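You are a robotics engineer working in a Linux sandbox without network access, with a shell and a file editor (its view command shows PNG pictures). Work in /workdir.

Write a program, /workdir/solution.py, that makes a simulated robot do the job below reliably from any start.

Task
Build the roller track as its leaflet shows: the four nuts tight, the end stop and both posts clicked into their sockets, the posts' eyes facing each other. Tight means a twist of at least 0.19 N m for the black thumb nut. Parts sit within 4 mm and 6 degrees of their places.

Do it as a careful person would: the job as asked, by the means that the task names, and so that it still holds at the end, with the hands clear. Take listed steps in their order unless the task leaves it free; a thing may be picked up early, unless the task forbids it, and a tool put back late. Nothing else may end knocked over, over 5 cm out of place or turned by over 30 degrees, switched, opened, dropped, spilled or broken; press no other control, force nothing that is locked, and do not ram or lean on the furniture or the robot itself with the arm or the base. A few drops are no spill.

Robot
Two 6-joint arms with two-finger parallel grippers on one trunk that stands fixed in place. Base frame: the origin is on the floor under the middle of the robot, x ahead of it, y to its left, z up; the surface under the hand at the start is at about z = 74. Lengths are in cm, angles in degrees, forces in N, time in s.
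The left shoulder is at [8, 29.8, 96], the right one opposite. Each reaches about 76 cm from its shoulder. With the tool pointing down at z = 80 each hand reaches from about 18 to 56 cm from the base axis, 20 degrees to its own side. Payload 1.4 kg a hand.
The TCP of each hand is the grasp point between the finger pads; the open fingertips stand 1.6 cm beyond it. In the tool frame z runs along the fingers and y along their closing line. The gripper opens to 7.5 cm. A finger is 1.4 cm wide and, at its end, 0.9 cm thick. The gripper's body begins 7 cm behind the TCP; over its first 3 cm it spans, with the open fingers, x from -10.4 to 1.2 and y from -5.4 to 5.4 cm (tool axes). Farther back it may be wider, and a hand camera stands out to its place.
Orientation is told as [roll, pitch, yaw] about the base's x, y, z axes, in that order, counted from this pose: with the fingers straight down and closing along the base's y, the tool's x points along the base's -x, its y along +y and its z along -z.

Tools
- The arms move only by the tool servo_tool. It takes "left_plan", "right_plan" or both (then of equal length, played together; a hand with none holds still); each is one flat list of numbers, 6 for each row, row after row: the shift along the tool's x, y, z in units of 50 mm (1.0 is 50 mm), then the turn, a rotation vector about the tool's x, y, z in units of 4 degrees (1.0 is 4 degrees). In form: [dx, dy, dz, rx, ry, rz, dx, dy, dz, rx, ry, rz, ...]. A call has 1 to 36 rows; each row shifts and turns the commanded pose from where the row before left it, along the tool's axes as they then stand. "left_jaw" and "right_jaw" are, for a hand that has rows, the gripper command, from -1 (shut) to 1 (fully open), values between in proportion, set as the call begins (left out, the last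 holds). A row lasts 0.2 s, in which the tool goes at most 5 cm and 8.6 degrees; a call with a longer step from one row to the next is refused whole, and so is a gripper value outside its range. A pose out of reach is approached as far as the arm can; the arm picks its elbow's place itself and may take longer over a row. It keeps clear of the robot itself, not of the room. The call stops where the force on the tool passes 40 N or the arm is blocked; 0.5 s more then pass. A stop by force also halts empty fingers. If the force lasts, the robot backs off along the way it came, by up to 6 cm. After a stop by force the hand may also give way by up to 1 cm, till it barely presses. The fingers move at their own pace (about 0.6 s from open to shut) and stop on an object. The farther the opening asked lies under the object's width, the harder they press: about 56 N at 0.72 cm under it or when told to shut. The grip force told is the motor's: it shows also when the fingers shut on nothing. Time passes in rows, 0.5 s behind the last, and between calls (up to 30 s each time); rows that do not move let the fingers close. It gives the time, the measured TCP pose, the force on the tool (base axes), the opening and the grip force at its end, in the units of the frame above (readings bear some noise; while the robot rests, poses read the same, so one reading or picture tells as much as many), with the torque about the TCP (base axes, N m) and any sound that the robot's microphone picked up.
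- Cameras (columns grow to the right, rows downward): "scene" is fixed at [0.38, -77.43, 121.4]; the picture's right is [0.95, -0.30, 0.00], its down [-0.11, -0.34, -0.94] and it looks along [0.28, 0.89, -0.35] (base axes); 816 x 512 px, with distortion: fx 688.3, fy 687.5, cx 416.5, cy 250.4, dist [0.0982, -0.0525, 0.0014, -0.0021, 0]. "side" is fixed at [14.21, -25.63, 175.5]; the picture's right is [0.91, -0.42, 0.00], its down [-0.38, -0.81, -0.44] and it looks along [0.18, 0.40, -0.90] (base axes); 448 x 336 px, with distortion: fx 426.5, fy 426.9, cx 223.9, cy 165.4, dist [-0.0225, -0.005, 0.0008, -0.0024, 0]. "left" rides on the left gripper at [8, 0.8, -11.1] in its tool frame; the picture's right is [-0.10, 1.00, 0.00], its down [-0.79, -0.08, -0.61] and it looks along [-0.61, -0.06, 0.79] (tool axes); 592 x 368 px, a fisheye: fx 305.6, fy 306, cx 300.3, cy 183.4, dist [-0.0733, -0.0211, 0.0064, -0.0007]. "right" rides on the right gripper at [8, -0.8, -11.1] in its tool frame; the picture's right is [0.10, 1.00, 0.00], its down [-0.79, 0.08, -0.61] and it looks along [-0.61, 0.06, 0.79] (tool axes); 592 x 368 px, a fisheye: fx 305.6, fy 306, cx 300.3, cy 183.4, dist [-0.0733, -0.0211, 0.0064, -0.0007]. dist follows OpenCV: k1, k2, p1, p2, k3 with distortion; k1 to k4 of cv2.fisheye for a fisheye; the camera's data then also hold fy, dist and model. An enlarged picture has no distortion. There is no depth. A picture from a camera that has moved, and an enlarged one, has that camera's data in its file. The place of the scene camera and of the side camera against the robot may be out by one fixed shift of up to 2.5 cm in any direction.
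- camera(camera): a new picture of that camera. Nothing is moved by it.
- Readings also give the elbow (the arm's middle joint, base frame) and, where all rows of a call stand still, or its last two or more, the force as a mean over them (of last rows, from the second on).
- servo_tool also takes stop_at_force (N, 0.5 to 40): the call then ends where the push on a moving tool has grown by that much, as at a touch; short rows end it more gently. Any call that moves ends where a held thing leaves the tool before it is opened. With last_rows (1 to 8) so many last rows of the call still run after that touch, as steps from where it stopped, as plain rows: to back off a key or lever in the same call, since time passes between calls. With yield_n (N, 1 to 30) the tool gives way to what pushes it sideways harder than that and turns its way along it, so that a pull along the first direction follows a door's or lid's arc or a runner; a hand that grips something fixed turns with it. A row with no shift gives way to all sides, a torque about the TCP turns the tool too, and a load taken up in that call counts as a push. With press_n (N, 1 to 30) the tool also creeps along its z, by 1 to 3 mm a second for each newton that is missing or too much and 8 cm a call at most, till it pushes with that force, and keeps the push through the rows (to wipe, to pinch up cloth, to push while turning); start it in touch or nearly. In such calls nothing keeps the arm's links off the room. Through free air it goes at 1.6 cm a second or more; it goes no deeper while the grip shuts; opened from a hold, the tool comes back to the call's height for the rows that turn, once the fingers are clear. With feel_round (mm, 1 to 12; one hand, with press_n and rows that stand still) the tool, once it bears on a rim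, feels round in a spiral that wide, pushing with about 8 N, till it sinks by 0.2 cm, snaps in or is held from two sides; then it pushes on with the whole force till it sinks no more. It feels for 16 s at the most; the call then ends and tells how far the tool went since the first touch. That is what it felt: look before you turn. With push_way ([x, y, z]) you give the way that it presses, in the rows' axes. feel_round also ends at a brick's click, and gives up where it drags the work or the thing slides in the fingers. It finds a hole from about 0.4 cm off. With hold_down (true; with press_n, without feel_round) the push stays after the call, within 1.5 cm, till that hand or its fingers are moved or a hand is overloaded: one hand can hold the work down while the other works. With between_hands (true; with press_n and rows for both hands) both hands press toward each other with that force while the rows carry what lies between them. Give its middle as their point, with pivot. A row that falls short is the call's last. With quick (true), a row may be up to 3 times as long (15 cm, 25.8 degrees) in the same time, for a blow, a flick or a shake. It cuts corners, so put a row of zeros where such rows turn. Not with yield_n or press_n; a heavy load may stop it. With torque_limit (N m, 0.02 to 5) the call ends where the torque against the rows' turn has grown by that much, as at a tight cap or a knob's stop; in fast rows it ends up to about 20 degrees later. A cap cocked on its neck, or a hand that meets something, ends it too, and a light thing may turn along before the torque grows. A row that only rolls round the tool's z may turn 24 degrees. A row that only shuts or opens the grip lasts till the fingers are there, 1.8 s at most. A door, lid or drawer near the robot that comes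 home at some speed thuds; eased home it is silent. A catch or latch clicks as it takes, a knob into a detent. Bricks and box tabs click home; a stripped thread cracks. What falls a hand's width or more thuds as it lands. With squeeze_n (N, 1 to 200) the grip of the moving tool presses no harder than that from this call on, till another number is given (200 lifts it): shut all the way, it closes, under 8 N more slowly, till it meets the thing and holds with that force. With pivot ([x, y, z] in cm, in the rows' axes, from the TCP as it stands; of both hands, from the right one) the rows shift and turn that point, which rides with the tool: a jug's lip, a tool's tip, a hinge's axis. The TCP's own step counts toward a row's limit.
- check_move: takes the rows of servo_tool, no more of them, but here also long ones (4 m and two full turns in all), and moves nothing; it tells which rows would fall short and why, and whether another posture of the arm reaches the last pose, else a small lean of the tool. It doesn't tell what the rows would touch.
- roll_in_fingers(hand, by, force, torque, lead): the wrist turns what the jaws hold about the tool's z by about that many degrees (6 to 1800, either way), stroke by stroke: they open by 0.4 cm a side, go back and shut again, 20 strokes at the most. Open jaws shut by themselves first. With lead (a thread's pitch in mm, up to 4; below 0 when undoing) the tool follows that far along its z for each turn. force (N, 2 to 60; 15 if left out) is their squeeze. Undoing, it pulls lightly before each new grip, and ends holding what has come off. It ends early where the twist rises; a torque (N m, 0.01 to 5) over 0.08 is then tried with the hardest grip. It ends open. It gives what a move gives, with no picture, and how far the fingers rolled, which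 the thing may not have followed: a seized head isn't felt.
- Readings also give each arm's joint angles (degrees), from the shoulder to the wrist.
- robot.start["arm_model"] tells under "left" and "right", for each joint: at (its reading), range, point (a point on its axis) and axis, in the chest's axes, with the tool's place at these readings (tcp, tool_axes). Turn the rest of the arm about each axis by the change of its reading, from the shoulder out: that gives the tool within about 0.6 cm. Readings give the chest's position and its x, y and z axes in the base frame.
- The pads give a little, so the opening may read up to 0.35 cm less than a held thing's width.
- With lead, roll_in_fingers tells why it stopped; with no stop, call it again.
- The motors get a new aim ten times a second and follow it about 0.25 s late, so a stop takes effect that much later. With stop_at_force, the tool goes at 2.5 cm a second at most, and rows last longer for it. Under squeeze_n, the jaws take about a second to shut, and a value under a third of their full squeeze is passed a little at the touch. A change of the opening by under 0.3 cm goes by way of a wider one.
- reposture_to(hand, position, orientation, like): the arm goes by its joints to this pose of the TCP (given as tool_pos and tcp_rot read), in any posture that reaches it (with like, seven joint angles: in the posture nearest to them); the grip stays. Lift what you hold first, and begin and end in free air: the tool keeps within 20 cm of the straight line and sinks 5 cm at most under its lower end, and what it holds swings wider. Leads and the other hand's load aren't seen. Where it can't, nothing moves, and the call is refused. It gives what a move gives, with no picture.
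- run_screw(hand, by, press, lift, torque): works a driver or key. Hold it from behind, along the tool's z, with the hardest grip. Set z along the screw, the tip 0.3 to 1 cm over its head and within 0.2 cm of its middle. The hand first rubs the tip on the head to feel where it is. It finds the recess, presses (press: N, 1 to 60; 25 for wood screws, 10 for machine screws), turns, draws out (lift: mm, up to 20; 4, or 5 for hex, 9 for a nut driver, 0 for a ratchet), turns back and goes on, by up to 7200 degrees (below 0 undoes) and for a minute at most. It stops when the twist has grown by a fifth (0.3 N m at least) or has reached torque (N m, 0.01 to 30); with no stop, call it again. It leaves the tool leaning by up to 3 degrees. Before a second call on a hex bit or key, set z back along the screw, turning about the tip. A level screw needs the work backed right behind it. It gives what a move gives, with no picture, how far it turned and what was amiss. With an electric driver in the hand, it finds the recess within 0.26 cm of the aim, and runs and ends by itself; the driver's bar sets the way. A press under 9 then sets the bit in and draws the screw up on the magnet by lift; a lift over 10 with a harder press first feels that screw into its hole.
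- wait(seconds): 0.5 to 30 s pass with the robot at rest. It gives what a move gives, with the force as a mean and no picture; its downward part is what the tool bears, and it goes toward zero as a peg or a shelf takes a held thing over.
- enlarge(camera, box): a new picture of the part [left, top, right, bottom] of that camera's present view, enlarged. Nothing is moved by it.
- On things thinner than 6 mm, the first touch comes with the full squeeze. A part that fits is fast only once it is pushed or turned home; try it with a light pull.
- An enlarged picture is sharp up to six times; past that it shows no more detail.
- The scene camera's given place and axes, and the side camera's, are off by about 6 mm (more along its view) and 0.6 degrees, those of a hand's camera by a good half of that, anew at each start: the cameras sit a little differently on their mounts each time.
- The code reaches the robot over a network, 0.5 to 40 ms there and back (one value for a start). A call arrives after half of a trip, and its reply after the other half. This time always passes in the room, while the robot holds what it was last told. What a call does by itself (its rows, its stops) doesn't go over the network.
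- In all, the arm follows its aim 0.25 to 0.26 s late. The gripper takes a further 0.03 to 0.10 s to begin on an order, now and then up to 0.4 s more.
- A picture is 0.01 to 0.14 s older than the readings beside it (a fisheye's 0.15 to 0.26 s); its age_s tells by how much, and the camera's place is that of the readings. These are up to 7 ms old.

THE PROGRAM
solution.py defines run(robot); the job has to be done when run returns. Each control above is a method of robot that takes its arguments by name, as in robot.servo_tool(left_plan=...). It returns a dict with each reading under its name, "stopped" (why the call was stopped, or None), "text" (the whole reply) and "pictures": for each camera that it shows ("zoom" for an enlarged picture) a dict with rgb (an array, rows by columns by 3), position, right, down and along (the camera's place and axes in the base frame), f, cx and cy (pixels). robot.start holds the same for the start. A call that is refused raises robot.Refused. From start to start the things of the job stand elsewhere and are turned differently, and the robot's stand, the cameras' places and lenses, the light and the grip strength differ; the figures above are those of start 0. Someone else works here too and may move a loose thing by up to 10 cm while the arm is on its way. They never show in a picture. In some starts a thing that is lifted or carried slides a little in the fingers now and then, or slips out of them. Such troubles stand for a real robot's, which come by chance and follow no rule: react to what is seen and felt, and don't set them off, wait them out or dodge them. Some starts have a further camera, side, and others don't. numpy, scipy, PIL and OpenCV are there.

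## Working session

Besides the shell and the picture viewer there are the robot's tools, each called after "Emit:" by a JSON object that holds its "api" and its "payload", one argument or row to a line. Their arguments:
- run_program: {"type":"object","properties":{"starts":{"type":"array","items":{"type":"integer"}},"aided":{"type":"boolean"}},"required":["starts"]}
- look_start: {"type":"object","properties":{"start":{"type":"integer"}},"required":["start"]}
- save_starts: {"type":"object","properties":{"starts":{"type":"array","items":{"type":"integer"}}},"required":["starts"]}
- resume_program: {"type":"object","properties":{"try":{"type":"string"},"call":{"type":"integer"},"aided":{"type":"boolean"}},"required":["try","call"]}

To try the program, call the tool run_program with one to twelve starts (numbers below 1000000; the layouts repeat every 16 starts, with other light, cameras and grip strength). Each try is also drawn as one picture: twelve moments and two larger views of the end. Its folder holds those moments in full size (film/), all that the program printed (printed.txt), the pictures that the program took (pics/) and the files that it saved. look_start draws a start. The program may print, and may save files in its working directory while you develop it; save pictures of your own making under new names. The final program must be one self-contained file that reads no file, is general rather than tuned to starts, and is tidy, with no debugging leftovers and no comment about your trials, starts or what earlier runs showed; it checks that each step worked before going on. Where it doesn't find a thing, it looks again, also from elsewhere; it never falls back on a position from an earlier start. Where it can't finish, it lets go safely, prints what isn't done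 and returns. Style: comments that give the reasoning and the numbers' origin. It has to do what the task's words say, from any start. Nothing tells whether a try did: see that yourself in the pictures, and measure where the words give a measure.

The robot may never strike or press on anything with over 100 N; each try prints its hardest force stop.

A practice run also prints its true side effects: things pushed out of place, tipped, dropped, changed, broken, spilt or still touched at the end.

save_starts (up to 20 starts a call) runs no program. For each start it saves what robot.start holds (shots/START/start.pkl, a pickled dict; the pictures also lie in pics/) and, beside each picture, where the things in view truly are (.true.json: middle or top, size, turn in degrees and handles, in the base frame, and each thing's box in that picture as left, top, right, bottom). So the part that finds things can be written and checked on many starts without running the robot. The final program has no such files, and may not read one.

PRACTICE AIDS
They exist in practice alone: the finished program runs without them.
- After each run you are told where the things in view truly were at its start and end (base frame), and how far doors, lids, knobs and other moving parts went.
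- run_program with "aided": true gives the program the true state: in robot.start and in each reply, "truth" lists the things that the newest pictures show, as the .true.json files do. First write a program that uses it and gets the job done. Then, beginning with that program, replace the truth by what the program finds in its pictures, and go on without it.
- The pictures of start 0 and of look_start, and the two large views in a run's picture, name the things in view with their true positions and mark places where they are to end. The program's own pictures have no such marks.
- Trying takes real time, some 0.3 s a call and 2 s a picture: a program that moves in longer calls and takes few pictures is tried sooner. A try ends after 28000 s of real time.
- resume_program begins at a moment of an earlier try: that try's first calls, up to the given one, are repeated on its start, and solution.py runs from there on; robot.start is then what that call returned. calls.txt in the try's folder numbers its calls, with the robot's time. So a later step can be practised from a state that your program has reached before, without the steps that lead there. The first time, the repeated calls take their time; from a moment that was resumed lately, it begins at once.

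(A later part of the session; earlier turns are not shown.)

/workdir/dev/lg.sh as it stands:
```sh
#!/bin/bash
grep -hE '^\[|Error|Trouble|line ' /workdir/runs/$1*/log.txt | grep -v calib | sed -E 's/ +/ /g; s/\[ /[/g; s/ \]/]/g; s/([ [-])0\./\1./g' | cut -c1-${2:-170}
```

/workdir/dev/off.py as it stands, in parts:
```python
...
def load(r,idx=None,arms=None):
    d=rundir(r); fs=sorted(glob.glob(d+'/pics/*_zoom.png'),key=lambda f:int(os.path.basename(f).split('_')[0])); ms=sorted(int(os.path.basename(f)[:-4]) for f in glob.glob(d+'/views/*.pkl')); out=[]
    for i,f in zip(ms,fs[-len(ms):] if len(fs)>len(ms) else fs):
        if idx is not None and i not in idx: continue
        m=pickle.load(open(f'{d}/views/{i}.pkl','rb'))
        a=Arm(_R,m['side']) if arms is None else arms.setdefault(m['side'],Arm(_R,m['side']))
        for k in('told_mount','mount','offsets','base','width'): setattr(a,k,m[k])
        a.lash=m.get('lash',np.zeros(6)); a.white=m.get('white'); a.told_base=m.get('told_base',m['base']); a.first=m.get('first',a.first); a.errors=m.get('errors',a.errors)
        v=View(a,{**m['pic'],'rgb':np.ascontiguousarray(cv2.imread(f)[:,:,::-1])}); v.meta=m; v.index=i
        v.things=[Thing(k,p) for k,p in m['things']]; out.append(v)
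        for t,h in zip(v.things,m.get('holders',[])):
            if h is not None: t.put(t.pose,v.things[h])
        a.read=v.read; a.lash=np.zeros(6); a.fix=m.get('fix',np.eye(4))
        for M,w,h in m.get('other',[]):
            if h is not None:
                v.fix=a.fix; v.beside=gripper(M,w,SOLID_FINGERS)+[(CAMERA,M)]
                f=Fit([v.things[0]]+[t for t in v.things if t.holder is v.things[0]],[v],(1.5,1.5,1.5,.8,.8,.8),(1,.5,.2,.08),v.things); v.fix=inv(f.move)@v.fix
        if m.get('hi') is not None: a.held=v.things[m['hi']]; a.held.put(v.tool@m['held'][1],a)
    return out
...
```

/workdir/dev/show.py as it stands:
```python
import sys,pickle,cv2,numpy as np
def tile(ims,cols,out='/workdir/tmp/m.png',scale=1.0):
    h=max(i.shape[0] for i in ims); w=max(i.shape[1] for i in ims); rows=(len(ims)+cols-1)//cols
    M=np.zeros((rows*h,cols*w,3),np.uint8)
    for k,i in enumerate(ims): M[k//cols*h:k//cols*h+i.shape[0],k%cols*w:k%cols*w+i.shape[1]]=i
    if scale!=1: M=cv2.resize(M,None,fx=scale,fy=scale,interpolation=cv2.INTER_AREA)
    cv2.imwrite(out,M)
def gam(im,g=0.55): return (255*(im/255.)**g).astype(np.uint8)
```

Emit:
{"api": "run_program", "payload": {
  "starts": [60,61,62,63,64,65,66,67,68,69,71,72]
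}}

```text
start 60: the program ran to its end; ended at 2018 s after 918 calls; force stops 0; side effects: none; picture: runs/032_start60/film.png
truly, at the start (base frame, cm): track bed middle [32.6, 13.9, 77.9], turned -88.0 degrees; notched side plate middle [48.6, 20.2, 77.1], turned -72.0 degrees; guide rail middle [52.9, -6.2, 74.6], turned -88.0 degrees; notched side plate middle [53.6, 21.8, 77.1], turned -72.0 degrees; guide rail middle [57.6, -15.4, 74.6], turned -93.0 degrees; track roller middle [27.9, -3.7, 76.0], turned -88.0 degrees; track roller middle [28.1, -7.3, 76.0], turned -88.0 degrees; track roller middle [28.2, -10.9, 76.0], turned -88.0 degrees; track roller middle [28.3, -14.5, 76.0], turned -88.0 degrees; track roller middle [28.4, -18.1, 76.0], turned -88.0 degrees; black thumb nut middle [47.4, -11.1, 74.7], turned -150.0 degrees; black thumb nut middle [36.7, -12.3, 74.7], turned -108.0 degrees; black thumb nut middle [45.3, 5.6, 74.7], turned -164.0 degrees; black thumb nut middle [42.5, -22.5, 74.7], turned -87.0 degrees; light sender middle [48.2, -6.1, 78.2], turned -102.0 degrees; reflector post middle [42.1, -7.2, 78.2], turned 137.0 degrees
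truly, at the end (base frame, cm): track bed middle [32.6, 13.9, 77.9], turned -88.0 degrees; notched side plate middle [36.2, 14.0, 77.3], turned -88.0 degrees; guide rail middle [36.2, 14.0, 80.2], turned -88.0 degrees; notched side plate middle [28.9, 13.8, 77.3], turned -88.0 degrees; guide rail middle [28.9, 13.8, 80.2], turned -88.0 degrees; track roller middle [32.2, 21.1, 78.4], turned -88.0 degrees; track roller middle [32.3, 17.5, 78.4], turned -88.0 degrees; track roller middle [32.5, 13.9, 78.4], turned -88.0 degrees; track roller middle [32.7, 10.4, 78.4], turned -88.0 degrees; track roller middle [32.7, 6.7, 78.4], turned -88.0 degrees; black thumb nut middle [29.3, 3.0, 81.5], turned -7.0 degrees; black thumb nut middle [35.8, 24.8, 81.5], turned -73.0 degrees; black thumb nut middle [36.5, 3.2, 81.5], turned 17.0 degrees; black thumb nut middle [28.6, 24.6, 81.5], turned 155.0 degrees; light sender middle [26.4, 13.7, 79.2], turned -88.0 degrees; reflector post middle [38.7, 14.1, 79.2], turned -88.0 degrees
Trouble: the rail does not show where it was
Trouble: the sender has popped out of its socket
All parts are put in.

start 61: the program ran to its end; ended at 2102 s after 989 calls; force stops 0; side effects: none; picture: runs/032_start61/film.png
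truly, at the start (base frame, cm): track bed middle [30.4, 8.3, 77.9], turned -90.0 degrees; notched side plate middle [42.0, 17.1, 77.1], turned -91.0 degrees; guide rail middle [52.2, -17.0, 74.6], turned -83.0 degrees; notched side plate middle [47.2, 17.0, 77.1], turned -91.0 degrees; guide rail middle [57.8, -13.9, 74.6], turned -90.0 degrees; track roller middle [28.2, -9.7, 76.0], turned -90.0 degrees; track roller middle [28.2, -13.3, 76.0], turned -90.0 degrees; track roller middle [28.2, -16.9, 76.0], turned -90.0 degrees; track roller middle [28.2, -20.5, 76.0], turned -90.0 degrees; track roller middle [28.2, -24.1, 76.0], turned -90.0 degrees; black thumb nut middle [55.9, 6.8, 74.7], turned -2.0 degrees; black thumb nut middle [38.8, -7.8, 74.7], turned 50.0 degrees; black thumb nut middle [44.2, -28.9, 74.7], turned 64.0 degrees; black thumb nut middle [27.2, -29.7, 74.7], turned 50.0 degrees; light sender middle [55.6, 14.1, 78.2], turned 48.0 degrees; reflector post middle [37.3, -29.0, 78.2], turned 59.0 degrees
truly, at the end (base frame, cm): track bed middle [30.4, 8.3, 77.9], turned -90.0 degrees; notched side plate middle [34.0, 8.4, 77.3], turned 90.0 degrees; guide rail middle [34.0, 8.2, 80.2], turned -90.0 degrees; notched side plate middle [26.8, 8.5, 77.3], turned 90.0 degrees; guide rail middle [26.8, 8.3, 80.2], turned 90.0 degrees; track roller middle [30.6, 15.7, 78.4], turned -90.0 degrees; track roller middle [30.3, 12.1, 78.4], turned 90.0 degrees; track roller middle [30.3, 8.5, 78.4], turned 90.0 degrees; track roller middle [30.2, 4.9, 78.4], turned 90.0 degrees; track roller middle [30.2, 1.2, 78.4], turned -90.0 degrees; black thumb nut middle [26.7, -2.4, 81.5], turned 18.0 degrees; black thumb nut middle [33.9, -2.5, 81.5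], turned 141.0 degrees; black thumb nut middle [26.9, 19.2, 81.5], turned -12.0 degrees; black thumb nut middle [34.1, 19.1, 81.5], turned 18.0 degrees; light sender middle [24.2, 8.4, 79.2], turned -90.0 degrees; reflector post middle [36.5, 8.3, 79.2], turned -90.0 degrees
All parts are put in.

start 62: the program ran to its end; ended at 749 s after 242 calls; force stops 0; side effects: none; picture: runs/032_start62/film.png
truly, at the start (base frame, cm): track bed middle [43.9, 24.3, 77.9], turned -89.0 degrees; notched side plate middle [56.4, 27.2, 77.1], turned -94.0 degrees; guide rail middle [59.6, -3.0, 74.6], turned -90.0 degrees; notched side plate middle [61.5, 26.8, 77.1], turned -94.0 degrees; guide rail middle [66.0, -0.2, 74.6], turned -83.0 degrees; track roller middle [39.3, 6.5, 76.0], turned -90.0 degrees; track roller middle [39.3, 2.9, 76.0], turned -90.0 degrees; track roller middle [39.3, -0.7, 76.0], turned -90.0 degrees; track roller middle [39.3, -4.3, 76.0], turned -90.0 degrees; track roller middle [39.3, -7.9, 76.0], turned -90.0 degrees; black thumb nut middle [57.3, 13.1, 74.7], turned -77.0 degrees; black thumb nut middle [39.7, -13.6, 74.7], turned -155.0 degrees; black thumb nut middle [47.3, -11.8, 74.7], turned -28.0 degrees; black thumb nut middle [54.6, 5.4, 74.7], turned -145.0 degrees; light sender middle [66.9, 36.2, 78.2], turned -24.0 degrees; reflector post middle [47.1, -4.4, 78.2], turned -9.0 degrees
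truly, at the end (base frame, cm): track bed middle [43.9, 24.3, 77.9], turned -89.0 degrees; notched side plate middle [47.5, 24.4, 77.3], turned 91.0 degrees; guide rail middle [59.6, -3.0, 74.6], turned -90.0 degrees; notched side plate middle [59.2, 26.5, 76.5], turned -89.0 degrees; guide rail middle [66.0, -0.2, 74.6], turned -83.0 degrees; track roller middle [39.3, 6.5, 76.0], turned -90.0 degrees; track roller middle [39.3, 2.9, 76.0], turned -90.0 degrees; track roller middle [39.3, -0.7, 76.0], turned -90.0 degrees; track roller middle [39.3, -4.3, 76.0], turned -90.0 degrees; track roller middle [39.3, -7.9, 76.0], turned -90.0 degrees; black thumb nut middle [57.3, 13.1, 74.7], turned -77.0 degrees; black thumb nut middle [39.7, -13.6, 74.7], turned -155.0 degrees; black thumb nut middle [47.3, -11.8, 74.7], turned -28.0 degrees; black thumb nut middle [54.6, 5.4, 74.7], turned -145.0 degrees; light sender middle [66.9, 36.2, 78.2], turned -24.0 degrees; reflector post middle [47.1, -4.4, 78.2], turned -9.0 degrees
Trouble: the plate slipped out of the fingers
Trouble: the plate cannot be brought to its seat from where it seems to be
Trouble: the plate cannot be brought to its seat from where it seems to be
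Trouble: the plate cannot be brought to its seat from where it seems to be
Trouble: the plate cannot be brought to its seat from where it seems to be
Stopped: a plate could not be put in
Not done: plate, roller, roller, roller, roller, roller, rail, rail, nut, nut, nut, nut, stop, reflector, sender

start 63: the program ran to its end; ended at 2047 s after 928 calls; force stops 0; side effects: none; picture: runs/032_start63/film.png
truly, at the start (base frame, cm): track bed middle [32.3, 15.2, 77.9], turned -100.0 degrees; notched side plate middle [46.2, 19.2, 77.1], turned -92.0 degrees; guide rail middle [52.7, -6.3, 74.6], turned -91.0 degrees; notched side plate middle [51.4, 19.0, 77.1], turned -92.0 degrees; guide rail middle [56.3, -5.0, 74.6], turned -91.0 degrees; track roller middle [31.7, -3.7, 76.0], turned -92.0 degrees; track roller middle [31.6, -7.3, 76.0], turned -92.0 degrees; track roller middle [31.5, -10.9, 76.0], turned -92.0 degrees; track roller middle [31.3, -14.4, 76.0], turned -92.0 degrees; track roller middle [31.2, -18.0, 76.0], turned -92.0 degrees; black thumb nut middle [48.3, 4.7, 74.7], turned -152.0 degrees; black thumb nut middle [42.8, -3.7, 74.7], turned 118.0 degrees; black thumb nut middle [46.0, -16.4, 74.7], turned 139.0 degrees; black thumb nut middle [35.5, -24.8, 74.7], turned -46.0 degrees; light sender middle [56.9, 10.5, 78.2], turned -100.0 degrees; reflector post middle [26.8, -24.1, 78.2], turned -86.0 degrees
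truly, at the end (base frame, cm): track bed middle [32.3, 15.2, 77.9], turned -100.0 degrees; notched side plate middle [35.8, 14.5, 77.3], turned 80.0 degrees; guide rail middle [35.8, 14.6, 80.2], turned -100.0 degrees; notched side plate middle [28.7, 15.8, 77.3], turned 80.0 degrees; guide rail middle [28.8, 15.8, 80.2], turned -100.0 degrees; track roller middle [33.6, 22.2, 78.4], turned -100.0 degrees; track roller middle [32.9, 18.7, 78.4], turned -100.0 degrees; track roller middle [32.2, 15.2, 78.4], turned -100.0 degrees; track roller middle [31.5, 11.6, 78.4], turned -100.0 degrees; track roller middle [31.1, 8.1, 78.4], turned -100.0 degrees; black thumb nut middle [33.9, 3.9, 81.5], turned -140.0 degrees; black thumb nut middle [26.8, 5.2, 81.5], turned 174.0 degrees; black thumb nut middle [37.8, 25.2, 81.5], turned 86.0 degrees; black thumb nut middle [30.7, 26.4, 81.5], turned 107.0 degrees; light sender middle [26.3, 16.3, 79.2], turned -100.0 degrees; reflector post middle [38.4, 14.1, 79.2], turned -100.0 degrees
Trouble: the rail does not show where it was
All parts are put in.

start 64: the program ran to its end; ended at 2189 s after 971 calls; force stops 0; side effects: none; picture: runs/032_start64/film.png
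truly, at the start (base frame, cm): track bed middle [31.3, 27.6, 77.9], turned -95.0 degrees; notched side plate middle [50.4, 30.6, 77.1], turned -111.0 degrees; guide rail middle [50.0, -5.5, 74.6], turned -90.0 degrees; notched side plate middle [55.3, 28.8, 77.1], turned -111.0 degrees; guide rail middle [57.3, 5.8, 74.6], turned -96.0 degrees; track roller middle [29.3, 6.4, 76.0], turned -90.0 degrees; track roller middle [29.3, 2.8, 76.0], turned -90.0 degrees; track roller middle [29.3, -0.8, 76.0], turned -90.0 degrees; track roller middle [29.3, -4.4, 76.0], turned -90.0 degrees; track roller middle [29.3, -8.0, 76.0], turned -90.0 degrees; black thumb nut middle [39.8, 8.9, 74.7], turned 82.0 degrees; black thumb nut middle [39.9, -10.7, 74.7], turned -100.0 degrees; black thumb nut middle [21.8, -5.5, 74.7], turned -131.0 degrees; black thumb nut middle [42.1, -16.2, 74.7], turned -91.0 degrees; light sender middle [45.4, 6.0, 78.2], turned 102.0 degrees; reflector post middle [43.0, -2.4, 78.2], turned -102.0 degrees
truly, at the end (base frame, cm): track bed middle [31.3, 27.6, 77.9], turned -95.0 degrees; notched side plate middle [34.9, 27.4, 77.3], turned 85.0 degrees; guide rail middle [27.7, 27.9, 80.2], turned 85.0 degrees; notched side plate middle [27.7, 27.9, 77.3], turned 85.0 degrees; guide rail middle [34.9, 27.2, 80.2], turned -95.0 degrees; track roller middle [31.8, 34.8, 78.4], turned -95.0 degrees; track roller middle [31.5, 31.2, 78.4], turned -94.0 degrees; track roller middle [31.1, 27.6, 78.4], turned -95.0 degrees; track roller middle [30.8, 24.1, 78.4], turned -94.0 degrees; track roller middle [30.5, 20.5, 78.4], turned -94.0 degrees; black thumb nut middle [34.0, 16.5, 81.5], turned -55.0 degrees; black thumb nut middle [26.8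, 17.1, 81.5], turned -54.0 degrees; black thumb nut middle [28.6, 38.7, 81.5], turned -74.0 degrees; black thumb nut middle [35.8, 38.0, 81.5], turned 37.0 degrees; light sender middle [25.2, 28.1, 79.2], turned -95.0 degrees; reflector post middle [37.4, 27.1, 79.2], turned -94.0 degrees
Trouble: the nut slipped out of the fingers
Trouble: the reflector slipped out of the fingers
Trouble: the sender does not show where it was
All parts are put in.

start 65: the program ran to its end; ended at 2398 s after 1085 calls; force stops 0; side effects: none; picture: runs/032_start65/film.png
truly, at the start (base frame, cm): track bed middle [43.9, 29.2, 77.9], turned -93.0 degrees; notched side plate middle [57.0, 21.1, 77.1], turned -91.0 degrees; guide rail middle [61.7, -4.5, 74.6], turned -91.0 degrees; notched side plate middle [62.2, 21.0, 77.1], turned -91.0 degrees; guide rail middle [67.2, -9.8, 74.6], turned -94.0 degrees; track roller middle [38.8, 2.6, 76.0], turned -83.0 degrees; track roller middle [39.2, -1.0, 76.0], turned -83.0 degrees; track roller middle [39.7, -4.5, 76.0], turned -83.0 degrees; track roller middle [40.1, -8.1, 76.0], turned -83.0 degrees; track roller middle [40.6, -11.7, 76.0], turned -83.0 degrees; black thumb nut middle [41.1, 11.2, 74.7], turned -69.0 degrees; black thumb nut middle [48.2, -11.5, 74.7], turned 85.0 degrees; black thumb nut middle [55.5, -16.2, 74.7], turned 92.0 degrees; black thumb nut middle [57.5, 2.1, 74.7], turned -31.0 degrees; light sender middle [48.3, -4.6, 78.2], turned 26.0 degrees; reflector post middle [68.8, 32.8, 78.2], turned 125.0 degrees
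truly, at the end (base frame, cm): track bed middle [43.9, 29.2, 77.9], turned -93.0 degrees; notched side plate middle [47.5, 29.1, 77.3], turned 87.0 degrees; guide rail middle [47.5, 29.0, 80.2], turned 87.0 degrees; notched side plate middle [40.3, 29.5, 77.3], turned 87.0 degrees; guide rail middle [40.2, 29.4, 80.2], turned 87.0 degrees; track roller middle [44.3, 36.5, 78.4], turned -93.0 degrees; track roller middle [44.0, 32.8, 78.4], turned -93.0 degrees; track roller middle [43.8, 29.3, 78.4], turned -93.0 degrees; track roller middle [43.5, 25.7, 78.4], turned -94.0 degrees; track roller middle [43.6, 22.1, 78.4], turned -93.0 degrees; black thumb nut middle [46.9, 18.3, 81.5], turned 175.0 degrees; black thumb nut middle [48.1, 39.8, 81.5], turned 142.0 degrees; black thumb nut middle [40.9, 40.2, 81.5], turned 151.0 degrees; black thumb nut middle [39.7, 18.7, 81.5], turned -111.0 degrees; light sender middle [37.7, 29.6, 79.2], turned -93.0 degrees; reflector post middle [50.0, 28.9, 79.2], turned -93.0 degrees
Trouble: the plate slipped out of the fingers
Trouble: the rail slipped out of the fingers
All parts are put in.

start 66: the program ran to its end; ended at 2090 s after 1048 calls; force stops 0; side effects: none; picture: runs/032_start66/film.png
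truly, at the start (base frame, cm): track bed middle [33.9, 32.3, 77.9], turned -95.0 degrees; notched side plate middle [46.7, 31.0, 77.1], turned -90.0 degrees; guide rail middle [53.2, 2.1, 74.6], turned 93.0 degrees; notched side plate middle [51.9, 31.0, 77.1], turned -90.0 degrees; guide rail middle [58.2, 8.5, 74.6], turned -87.0 degrees; track roller middle [31.1, 12.6, 76.0], turned -91.0 degrees; track roller middle [31.1, 9.0, 76.0], turned -91.0 degrees; track roller middle [31.1, 5.4, 76.0], turned -91.0 degrees; track roller middle [31.0, 1.8, 76.0], turned -91.0 degrees; track roller middle [31.0, -1.8, 76.0], turned -91.0 degrees; black thumb nut middle [57.1, 28.2, 74.7], turned 37.0 degrees; black thumb nut middle [50.3, 44.9, 74.7], turned 158.0 degrees; black thumb nut middle [45.5, 4.1, 74.7], turned 36.0 degrees; black thumb nut middle [33.3, -7.6, 74.7], turned 103.0 degrees; light sender middle [56.7, 23.6, 78.2], turned 83.0 degrees; reflector post middle [42.4, 14.3, 78.2], turned -72.0 degrees
truly, at the end (base frame, cm): track bed middle [33.8, 32.1, 77.9], turned -93.0 degrees; notched side plate middle [37.5, 31.8, 77.3], turned 87.0 degrees; guide rail middle [37.5, 31.9, 80.2], turned 87.0 degrees; notched side plate middle [30.2, 32.2, 77.3], turned 87.0 degrees; guide rail middle [30.3, 32.2, 80.2], turned 86.0 degrees; track roller middle [34.1, 39.2, 78.4], turned -94.0 degrees; track roller middle [33.9, 35.6, 78.4], turned -94.0 degrees; track roller middle [33.7, 32.0, 78.4], turned -94.0 degrees; track roller middle [33.5, 28.4, 78.4], turned -94.0 degrees; track roller middle [33.3, 24.8, 78.4], turned -94.0 degrees; black thumb nut middle [30.9, 43.1, 81.5], turned 8.0 degrees; black thumb nut middle [36.8, 21.1, 81.5],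 turned -142.0 degrees; black thumb nut middle [38.1, 42.6, 81.5], turned 94.0 degrees; black thumb nut middle [29.6, 21.5, 81.5], turned -46.0 degrees; light sender middle [27.7, 32.4, 79.2], turned -93.0 degrees; reflector post middle [40.0, 31.7, 79.2], turned -93.0 degrees
Trouble: the sender does not go in
All parts are put in.

start 67: the program ran to its end; ended at 1897 s after 854 calls; force stops 0; side effects: none; picture: runs/032_start67/film.png
truly, at the start (base frame, cm): track bed middle [34.3, 36.5, 77.9], turned 91.0 degrees; notched side plate middle [50.2, 37.5, 77.1], turned -108.0 degrees; guide rail middle [50.5, -10.6, 74.6], turned -2.0 degrees; notched side plate middle [55.1, 35.9, 77.1], turned -108.0 degrees; guide rail middle [54.7, 6.8, 74.6], turned 120.0 degrees; track roller middle [29.8, 12.2, 76.0], turned -93.0 degrees; track roller middle [29.7, 8.6, 76.0], turned -93.0 degrees; track roller middle [29.5, 5.0, 76.0], turned -93.0 degrees; track roller middle [29.3, 1.4, 76.0], turned -93.0 degrees; track roller middle [29.2, -2.2, 76.0], turned -93.0 degrees; black thumb nut middle [58.4, 21.6, 74.7], turned 124.0 degrees; black thumb nut middle [20.4, 5.2, 74.7], turned -171.0 degrees; black thumb nut middle [22.4, 22.5, 74.7], turned -41.0 degrees; black thumb nut middle [22.5, -11.8, 74.7], turned -129.0 degrees; light sender middle [32.5, 19.0, 78.2], turned -160.0 degrees; reflector post middle [44.0, 20.0, 78.2], turned -4.0 degrees
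truly, at the end (base frame, cm): track bed middle [34.3, 36.5, 77.9], turned 91.0 degrees; notched side plate middle [30.7, 36.3, 77.3], turned -89.0 degrees; guide rail middle [37.9, 36.5, 80.2], turned 91.0 degrees; notched side plate middle [37.9, 36.5, 77.3], turned -89.0 degrees; guide rail middle [30.7, 36.3, 80.2], turned 91.0 degrees; track roller middle [34.4, 29.2, 78.4], turned -89.0 degrees; track roller middle [34.2, 32.7, 78.4], turned -89.0 degrees; track roller middle [34.1, 36.4, 78.4], turned -89.0 degrees; track roller middle [34.1, 40.0, 78.4], turned -88.0 degrees; track roller middle [34.0, 43.6, 78.4], turned -89.0 degrees; black thumb nut middle [37.6, 47.4, 81.5], turned -49.0 degrees; black thumb nut middle [38.1, 25.8, 81.5], turned -92.0 degrees; black thumb nut middle [30.4, 47.2, 81.5], turned -49.0 degrees; black thumb nut middle [30.9, 25.6, 81.5], turned -59.0 degrees; light sender middle [40.4, 36.6, 79.2], turned 91.0 degrees; reflector post middle [28.1, 36.3, 79.2], turned 91.0 degrees
Trouble: a move is out of reach
All parts are put in.

start 68: the program ran to its end; ended at 2112 s after 943 calls; force stops 0; side effects: none; picture: runs/032_start68/film.png
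truly, at the start (base frame, cm): track bed middle [44.6, 27.1, 77.9], turned -90.0 degrees; notched side plate middle [59.2, 30.0, 77.1], turned -92.0 degrees; guide rail middle [62.9, 1.6, 74.6], turned -85.0 degrees; notched side plate middle [64.4, 29.8, 77.1], turned -92.0 degrees; guide rail middle [67.2, 1.0, 74.6], turned -90.0 degrees; track roller middle [42.4, 5.8, 76.0], turned -96.0 degrees; track roller middle [42.1, 2.2, 76.0], turned -96.0 degrees; track roller middle [41.7, -1.3, 76.0], turned -96.0 degrees; track roller middle [41.4, -4.9, 76.0], turned -96.0 degrees; track roller middle [41.0, -8.5, 76.0], turned -96.0 degrees; black thumb nut middle [32.0, 19.3, 74.7], turned 167.0 degrees; black thumb nut middle [31.9, -9.8, 74.7], turned -114.0 degrees; black thumb nut middle [55.5, 8.7, 74.7], turned -49.0 degrees; black thumb nut middle [45.4, -14.8, 74.7], turned -33.0 degrees; light sender middle [53.6, -7.6, 78.2], turned -113.0 degrees; reflector post middle [35.8, -14.8, 78.2], turned 65.0 degrees
truly, at the end (base frame, cm): track bed middle [44.6, 27.1, 77.9], turned -90.0 degrees; notched side plate middle [48.2, 27.1, 77.3], turned 90.0 degrees; guide rail middle [48.3, 27.1, 80.2], turned 90.0 degrees; notched side plate middle [41.0, 27.2, 77.3], turned 90.0 degrees; guide rail middle [41.1, 27.1, 80.2], turned -90.0 degrees; track roller middle [44.5, 34.3, 78.4], turned -91.0 degrees; track roller middle [44.5, 30.8, 78.4], turned -90.0 degrees; track roller middle [44.5, 27.2, 78.4], turned -90.0 degrees; track roller middle [44.5, 23.6, 78.4], turned -91.0 degrees; track roller middle [44.7, 19.9, 78.4], turned -90.0 degrees; black thumb nut middle [48.2, 16.3, 81.5], turned 178.0 degrees; black thumb nut middle [41.0, 16.3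, 81.5], turned 130.0 degrees; black thumb nut middle [48.2, 37.9, 81.5], turned 129.0 degrees; black thumb nut middle [41.0, 37.9, 81.5], turned -32.0 degrees; light sender middle [38.5, 27.1, 79.2], turned -90.0 degrees; reflector post middle [50.8, 27.1, 79.2], turned -90.0 degrees
Trouble: the nut is not on its stud
All parts are put in.

start 69: the program ran to its end; ended at 2327 s after 1099 calls; force stops 0; side effects: none; picture: runs/032_start69/film.png
truly, at the start (base frame, cm): track bed middle [43.3, 34.0, 77.9], turned -81.0 degrees; notched side plate middle [56.8, 24.9, 77.1], turned -92.0 degrees; guide rail middle [59.7, 0.3, 74.6], turned -74.0 degrees; notched side plate middle [62.0, 24.7, 77.1], turned -92.0 degrees; guide rail middle [68.0, 13.3, 74.6], turned 97.0 degrees; track roller middle [39.3, 6.5, 76.0], turned -90.0 degrees; track roller middle [39.3, 2.9, 76.0], turned -90.0 degrees; track roller middle [39.3, -0.7, 76.0], turned -90.0 degrees; track roller middle [39.3, -4.3, 76.0], turned -90.0 degrees; track roller middle [39.3, -7.9, 76.0], turned -90.0 degrees; black thumb nut middle [34.1, 13.2, 74.7], turned 100.0 degrees; black thumb nut middle [50.5, -14.1, 74.7], turned -140.0 degrees; black thumb nut middle [40.3, 12.4, 74.7], turned 127.0 degrees; black thumb nut middle [31.7, 5.0, 74.7], turned 135.0 degrees; light sender middle [48.5, -8.9, 78.2], turned -15.0 degrees; reflector post middle [67.1, -7.9, 78.2], turned -155.0 degrees
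truly, at the end (base frame, cm): track bed middle [43.3, 34.0, 77.9], turned -81.0 degrees; notched side plate middle [46.9, 34.5, 77.3], turned 99.0 degrees; guide rail middle [46.8, 34.6, 80.2], turned 99.0 degrees; notched side plate middle [39.7, 33.5, 77.3], turned 99.0 degrees; guide rail middle [39.7, 33.4, 80.2], turned -81.0 degrees; track roller middle [42.2, 41.2, 78.4], turned -82.0 degrees; track roller middle [42.7, 37.6, 78.4], turned -82.0 degrees; track roller middle [43.1, 34.0, 78.4], turned -82.0 degrees; track roller middle [43.7, 30.5, 78.4], turned -82.0 degrees; track roller middle [44.2, 26.9, 78.4], turned -82.0 degrees; black thumb nut middle [48.5, 23.9, 81.5], turned 124.0 degrees; black thumb nut middle [38.1, 44.2, 81.5], turned -131.0 degrees; black thumb nut middle [45.3, 45.2, 81.5], turned 148.0 degrees; black thumb nut middle [41.3, 22.8, 81.5], turned -10.0 degrees; light sender middle [37.2, 33.1, 79.2], turned -81.0 degrees; reflector post middle [49.4, 34.9, 79.2], turned -82.0 degrees
All parts are put in.

start 71: the program ran to its end; ended at 2344 s after 1131 calls; force stops 0; side effects: none; picture: runs/032_start71/film.png
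truly, at the start (base frame, cm): track bed middle [32.1, 19.2, 77.9], turned -85.0 degrees; notched side plate middle [45.1, 19.0, 77.1], turned -88.0 degrees; guide rail middle [52.2, -9.0, 74.6], turned -83.0 degrees; notched side plate middle [50.3, 19.2, 77.1], turned -88.0 degrees; guide rail middle [58.2, -6.2, 74.6], turned -84.0 degrees; track roller middle [26.8, -1.4, 76.0], turned -92.0 degrees; track roller middle [26.7, -5.0, 76.0], turned -92.0 degrees; track roller middle [26.6, -8.6, 76.0], turned -92.0 degrees; track roller middle [26.5, -12.2, 76.0], turned -92.0 degrees; track roller middle [26.3, -15.8, 76.0], turned -92.0 degrees; black thumb nut middle [55.9, 30.0, 74.7], turned -93.0 degrees; black thumb nut middle [38.1, 0.0, 74.7], turned -168.0 degrees; black thumb nut middle [34.6, -16.8, 74.7], turned 29.0 degrees; black thumb nut middle [45.3, -13.1, 74.7], turned 173.0 degrees; light sender middle [43.4, 2.0, 78.2], turned 156.0 degrees; reflector post middle [57.0, 11.5, 78.2], turned -95.0 degrees
truly, at the end (base frame, cm): track bed middle [32.1, 19.2, 77.9], turned -85.0 degrees; notched side plate middle [35.6, 19.5, 77.3], turned 95.0 degrees; guide rail middle [35.6, 19.4, 80.2], turned 95.0 degrees; notched side plate middle [28.4, 18.9, 77.3], turned 95.0 degrees; guide rail middle [28.5, 18.8, 80.2], turned -85.0 degrees; track roller middle [31.3, 26.4, 78.4], turned -85.0 degrees; track roller middle [31.9, 19.2, 78.4], turned -85.0 degrees; track roller middle [31.6, 22.8, 78.4], turned 95.0 degrees; track roller middle [32.2, 15.7, 78.4], turned -85.0 degrees; track roller middle [32.5, 12.0, 78.4], turned -85.0 degrees; black thumb nut middle [36.6, 8.7, 81.5], turned 156.0 degrees; black thumb nut middle [27.5,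 29.6, 81.5], turned -149.0 degrees; black thumb nut middle [29.4, 8.1, 81.5], turned 99.0 degrees; black thumb nut middle [34.7, 30.2, 81.5], turned 120.0 degrees; light sender middle [25.9, 18.6, 79.2], turned -84.0 degrees; reflector post middle [38.2, 19.7, 79.2], turned -84.0 degrees
Trouble: the rail does not show where it was
Trouble: the stop does not go in
All parts are put in.

start 72: the program ran to its end; ended at 2186 s after 1007 calls; force stops 0; side effects: none; picture: runs/032_start72/film.png
truly, at the start (base frame, cm): track bed middle [29.9, 24.7, 77.9], turned -88.0 degrees; notched side plate middle [42.4, 25.9, 77.1], turned -93.0 degrees; guide rail middle [46.3, 0.7, 74.6], turned -89.0 degrees; notched side plate middle [47.5, 25.6, 77.1], turned -93.0 degrees; guide rail middle [53.7, -0.8, 74.6], turned -92.0 degrees; track roller middle [22.7, 6.2, 76.0], turned -93.0 degrees; track roller middle [22.5, 2.6, 76.0], turned -93.0 degrees; track roller middle [22.3, -0.9, 76.0], turned -93.0 degrees; track roller middle [22.1, -4.5, 76.0], turned -93.0 degrees; track roller middle [21.9, -8.1, 76.0], turned -93.0 degrees; black thumb nut middle [34.4, -11.3, 74.7], turned 138.0 degrees; black thumb nut middle [49.0, -17.6, 74.7], turned -68.0 degrees; black thumb nut middle [53.3, 26.2, 74.7], turned 145.0 degrees; black thumb nut middle [39.9, -1.7, 74.7], turned -27.0 degrees; light sender middle [33.9, -6.3, 78.2], turned -126.0 degrees; reflector post middle [33.6, 8.1, 78.2], turned 8.0 degrees
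truly, at the end (base frame, cm): track bed middle [30.0, 24.7, 77.9], turned -88.0 degrees; notched side plate middle [33.5, 25.0, 77.3], turned 92.0 degrees; guide rail middle [33.5, 24.9, 80.2], turned -88.0 degrees; notched side plate middle [26.3, 24.7, 77.3], turned 92.0 degrees; guide rail middle [26.4, 24.6, 80.2], turned 92.0 degrees; track roller middle [29.5, 32.0, 78.4], turned -88.0 degrees; track roller middle [29.7, 28.4, 78.4], turned -88.0 degrees; track roller middle [29.8, 24.9, 78.4], turned -88.0 degrees; track roller middle [30.0, 21.3, 78.4], turned -88.0 degrees; track roller middle [30.1, 17.7, 78.4], turned -88.0 degrees; black thumb nut middle [33.1, 35.7, 81.5], turned 177.0 degrees; black thumb nut middle [25.9, 35.4, 81.5], turned -21.0 degrees; black thumb nut middle [26.8, 13.8, 81.5], turned -86.0 degrees; black thumb nut middle [34.0, 14.1, 81.5], turned 158.0 degrees; light sender middle [23.8, 24.5, 79.2], turned -87.0 degrees; reflector post middle [36.1, 25.0, 79.2], turned -88.0 degrees
All parts are put in.
```

```bash
cd /workdir; cat > dev/ends.py <<'E'
# ends.py RUN : the inspection views of all tries of a run
import sys,glob,cv2,numpy as np,os
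from show import tile,gam
ims=[]
for d in sorted(glob.glob('/workdir/runs/%s_*'%sys.argv[1]),key=lambda d:int(d.split('start')[1])):
    f=sorted(glob.glob(d+'/pics/*_zoom.png'),key=lambda f:int(os.path.basename(f).split('_')[0]))[-1]
    im=cv2.resize(gam(cv2.imread(f),.8),(400,400),interpolation=cv2.INTER_AREA); cv2.putText(im,d.split('start')[1],(3,18),0,.6,(0,0,255),2); ims.append(im)
tile(ims,4)
E
cd dev; python3 ends.py 032; cd ..; dev/lg.sh 032_start62 200 | awk -F'[][ ]' '$2>190' | grep -v miss | head -50
```

```text
[190.9 v30] locate rack [-.5 .26 .03 .17 .4 -.18] .82 627
[190.9 v30] locate plate [-.01 -. -. -. . -.03] .82 275
[193.3 v31] locate rack [.03 -.06 .04 .03 .05 .11] .79 647
[193.3 v31] locate plate [-. -. -. -. . -.03] .77 292
[195.0 v31] down [.05 .02 .05 .19 .18 .09] [-1.8 -.1 .7]
[196.9 v31] shut .54 51.50 [.04 .09 .05 .01 .16 .02]
[198.5 v32] grip [.04 -.11 -.01 .19 -.06 -.21] [.73 301.] or [.05 -.1 -.06 .26 -.55 -.21] [.76 293.]
[201.8 v32] TROUBLE the plate slipped out of the fingers 
[201.8 v32] CHECK trouble cpu 86
[208.9 v34] plate [(0.22, array([71.1, 25.4, 74.])), (0.2, array([69. , 31.7, 74.])), (0.2, array([69. , 21.4, 74.]))]
[215.2 v35] close [.15 .13]
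[230.9 v37] plate [(0.21, array([69.8, 29.6, 74.])), (0.21, array([71.3, 15.7, 74.])), (0.19, array([69.3, 18.3, 74.]))]
[240.1 v38] close [.16 .16]
[242.8 v39] close [.18 .26]
[245.3 v40] close [.12 .12]
[261.6 v42] plate [(0.21, array([71.9, 16. , 74.])), (0.21, array([68.7, 28.6, 74.])), (0.16, array([69.9, 21. , 74.]))]
[278.1 v43] close [.22 .34]
[278.1 v43] SOUGHT plate [72.89 17.67 76.3] .03
[278.1 v43] TROUBLE the plate cannot be brought to its seat from where it seems to be 
[278.1 v43] CHECK trouble cpu 114
[286.5 v45] plate [(0.25, array([73.1, 17.8, 74.])), (0.21, array([69. , 26.5, 74.])), (0.21, array([61. , 26.3, 74.9]))]
[292.4 v46] close [.2 .12]
[294.9 v47] close [.16 .21]
[297.7 v48] close [.21 .24]
[300.1 v49] close [.14 .21]
[316.2 v51] plate [(0.25, array([73.1, 17.8, 74.])), (0.21, array([70.9, 13.3, 74.])), (0.18, array([71.7, 16.6, 74.]))]
[327.9 v52] close [.18 .19]
[344.2 v54] plate [(0.24, array([73.1, 17.8, 74.])), (0.21, array([71.1, 13.5, 74.])), (0.17, array([71.7, 16.6, 74.]))]
[359.8 v55] close [.2 .2]
[362.2 v56] close [.18 .2]
[364.6 v57] close [.14 .24]
[380.2 v59] plate [(0.23, array([73.4, 17.2, 74.])), (0.15, array([70.3, 20.8, 74.])), (0.15, array([61. , 26.3, 74.9]))]
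[416.8 v61] plate [(0.23, array([73.4, 17.2, 74.])), (0.15, array([70.3, 20.8, 74.])), (0.15, array([61. , 26.3, 74.9]))]
[443.0 v62] close [.16 .13]
[445.8 v63] close [.16 .19]
[461.5 v65] plate [(0.24, array([73.4, 17.4, 74.])), (0.17, array([70.7, 24. , 74.])), (0.15, array([69.7, 20.8, 74.]))]
[494.7 v66] close [.16 .11]
[497.3 v67] close [.16 .13]
[500.1 v68] close [.17 .25]
[502.8 v69] close [.15 .14]
[517.7 v71] plate [(0.25, array([73. , 17.3, 74.])), (0.21, array([67.8, 11.9, 74.])), (0.19, array([70.5, 14.3, 74.]))]
[552.0 v72] close [.25 .23]
[554.4 v73] close [.2 .1]
[557.5 v74] close [.13 .17]
[560.4 v75] close [.17 .21]
[563.2 v76] close [.14 .15]
[566.0 v77] close [.16 .26]
[580.8 v79] plate [(0.28, array([69., 2., 74.])), (0.26, array([73. , 17.5, 74.])), (0.19, array([70.5, 14.3, 74.]))]
[580.8 v79] SOUGHT plate [68.99 2.05 76.3] .02
[580.8 v79] TROUBLE the plate cannot be brought to its seat from where it seems to be 
```

View /workdir/tmp/m.png

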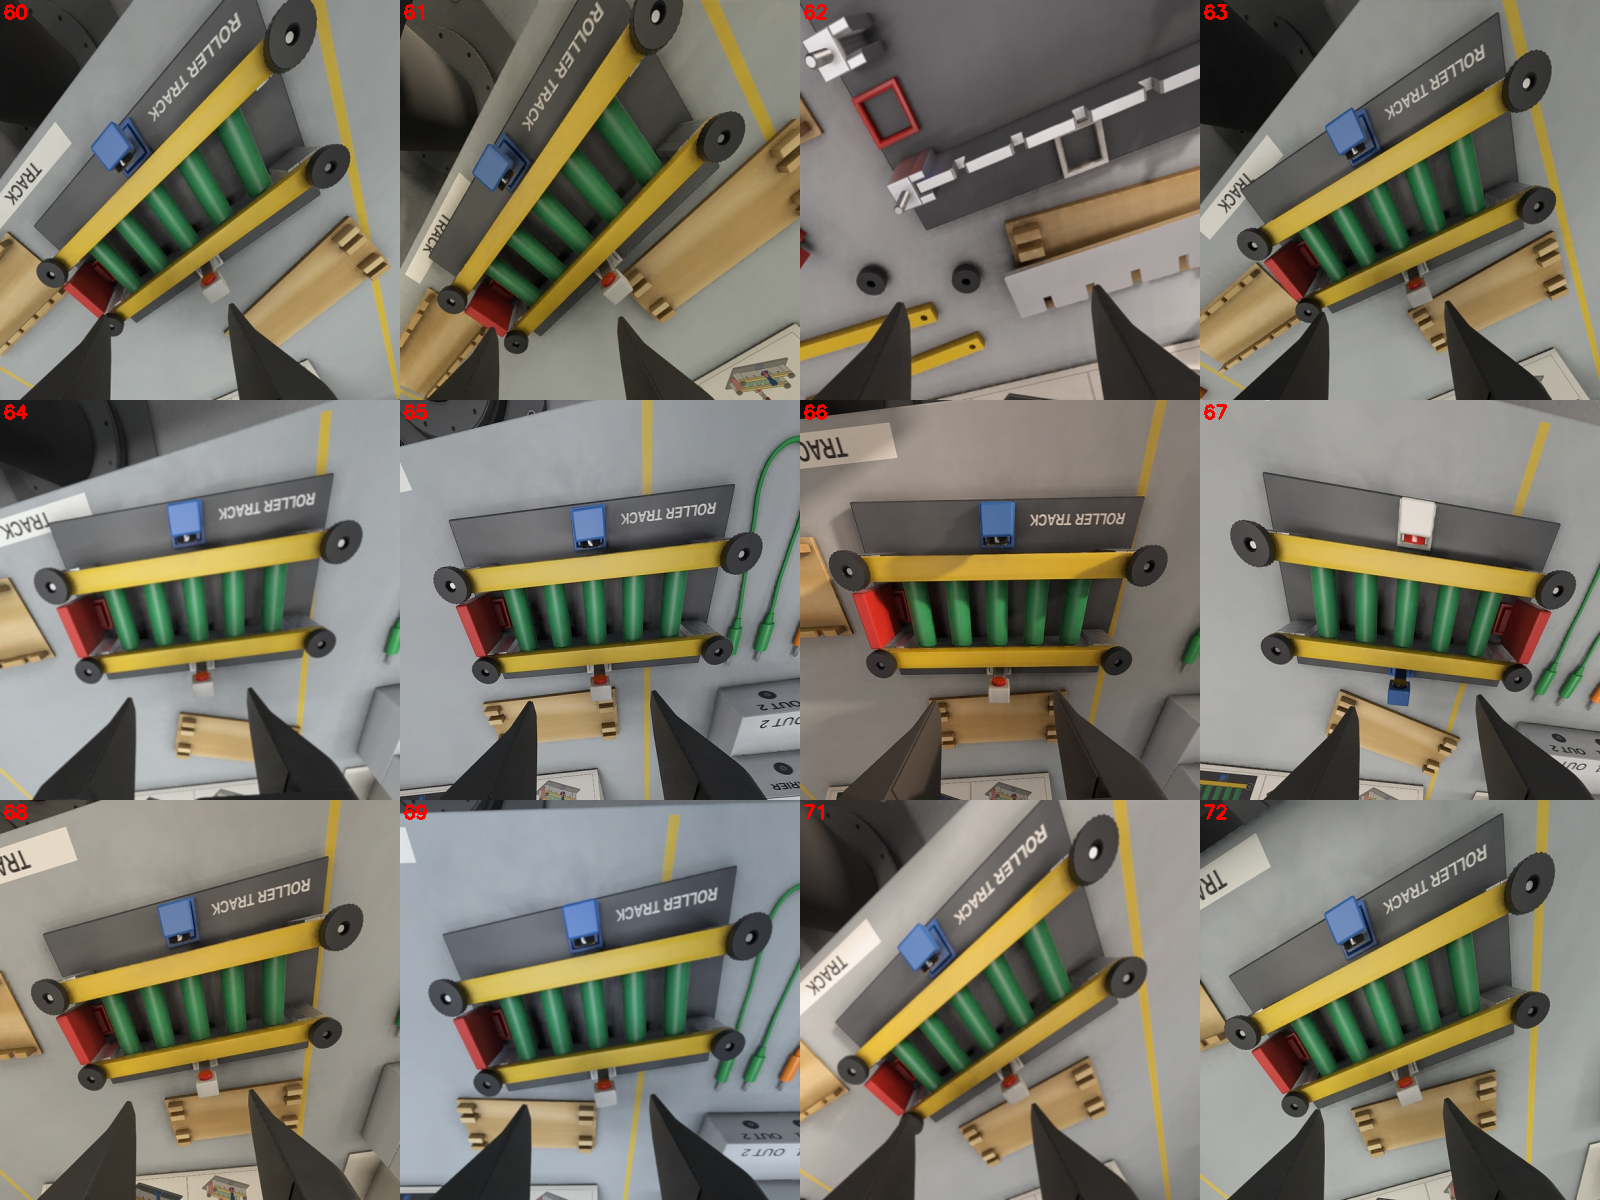

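```bash
cd /workdir; python3 - <<'E'
import glob,re,os
for d in sorted(glob.glob('runs/0[23]*')):
    if not os.path.exists(d+'/log.txt'): continue
    L=open(d+'/log.txt').read().split('\n'); shut=None; n=0; 
    for i,l in enumerate(L):
        m=re.match(r'\[([\d.]+) v',l)
        if not m: continue
        if ' shut ' in l and 'TROUBLE' not in l: shut=float(m[1]); n+=1; last=i
        if 'slipped out' in l and 'TROUBLE' in l:
            nx=[x for x in L[i:] if 'SOUGHT' in x][:1]
            print(d[5:],'pick#%d'%n,l.split('TROUBLE')[1][:18],'t=%s'%m[1],'+%.1f'%(float(m[1])-shut),[x.split('] ')[1].split()[0] for x in L[last+1:i] if '] ' in x][-3:],re.sub(' +',' ',nx[0].split('SOUGHT')[1]) if nx else '')
E
for s in 60 63 64 65 66 67 68 71; do echo == $s; dev/lg.sh 032_start$s 150 | grep -E 'TROUBLE|SOUGHT'; done
```

```text
021_start39 pick#14  the nut slipped o t=1133.4 +18.3 ['locate', 'grip', 'off'] 
021_start40 pick#4  the rail slipped  t=289.9 +2.8 ['grip'] 
021_start43 pick#3  the rail slipped  t=227.4 +4.5 ['grip'] 
027_start43 pick#1  the stop slipped  t=54.4 +7.4 ['grip']  stop [ 37.6 -20.05 76.83] 83.75
028_start51 pick#11  the rail slipped  t=1229.8 +7.0 ['grip']  rail [44.96 1.66 74.58] 0.08
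028_start52 pick#15  the nut slipped o t=1700.9 +4.5 ['grip']  nut [ 43.11 -12.61 74.7 ] 0.02
028_start53 pick#8  the rail slipped  t=528.6 +5.1 ['grip']  rail [58.77 1.29 74.58] 0.02
028_start54 pick#13  the nut slipped o t=1626.5 +6.9 ['grip']  nut [35.67 -7.82 74.71] 0.02
028_start59 pick#16  the stop slipped  t=2980.7 +504.2 ['peck', 'TROUBLE', 'CHECK']  stop [ 41.42 -15.46 74.91] 83.86
031_start41 pick#3  the nut slipped o t=182.7 +4.6 ['grip']  nut [55.64 3.45 74.77] 0.01
031_start47 pick#2  the nut slipped o t=69.5 +4.5 ['grip']  nut [46.4 -3.18 74.8 ] 0.09
032_start62 pick#2  the plate slipped t=201.8 +4.9 ['grip']  plate [72.89 17.67 76.3 ] 0.03
032_start64 pick#15  the nut slipped o t=1503.6 +4.6 ['grip']  nut [45.08 13.09 74.77] 0.15
032_start64 pick#18  the reflector sli t=1866.1 +5.1 ['grip']  reflector [41.62 -8.6 74.95] 89.15
032_start65 pick#2  the plate slipped t=198.8 +9.5 ['grip']  plate [40.85 29.37 77.37] 0.44
032_start65 pick#12  the rail slipped  t=909.0 +4.2 ['grip']  rail [39.92 -2.58 75.57] 0.04
== 60
[459.1 v103] TROUBLE the rail does not show where it was 
[470.4 v105] SOUGHT rail [57.99 -14.5 74.61] .37
[1937.6 v232] TROUBLE the sender has popped out of its socket snappop
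[1957.4 v235] SOUGHT sender [26.53 14.35 79.84] 1.01
== 63
[534.5 v109] TROUBLE the rail does not show where it was 
[545.5 v111] SOUGHT rail [48.78 -9.12 74.6] .05
== 64
[1503.6 v178] TROUBLE the nut slipped out of the fingers thud
[1522.6 v182] SOUGHT nut [45.08 13.09 74.77] .15
[1866.1 v212] TROUBLE the reflector slipped out of the fingers snapthud
[1921.6 v218] SOUGHT reflector [41.62 -8.6 74.95] 89.15
[1984.2 v225] SOUGHT reflector [39.92 -.82 78.31] .62
[2047.3 v240] TROUBLE the sender does not show where it was snap
[2062.7 v243] SOUGHT sender [49.2 7.4 75.17] 89.48
[2124.3 v250] SOUGHT sender [45.5 7.39 78.25] .31
== 65
[198.8 v32] TROUBLE the plate slipped out of the fingers thud
[373.8 v54] SOUGHT plate [40.85 29.37 77.37] .44
[845.3 v159] SOUGHT rail [65.91 -9.47 74.58] .04
[909.0 v168] TROUBLE the rail slipped out of the fingers 
[921.6 v170] SOUGHT rail [39.92 -2.58 75.57] .04
== 66
[2010.3 v268] TROUBLE the sender does not go in 
== 67
[446.4 v103] TROUBLE a move is out of reach 
== 68
[569.0 v116] SOUGHT rail [65.81 .23 74.61] .13
[1244.0 v158] TROUBLE the nut is not on its stud 
[1255.4 v160] SOUGHT nut [40.87 15.9 81.96] .48
== 71
[586.0 v124] TROUBLE the rail does not show where it was 
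[598.5 v126] SOUGHT rail [58.36 -6.51 74.58] .03
[2165.3 v272] TROUBLE the stop does not go in 
```

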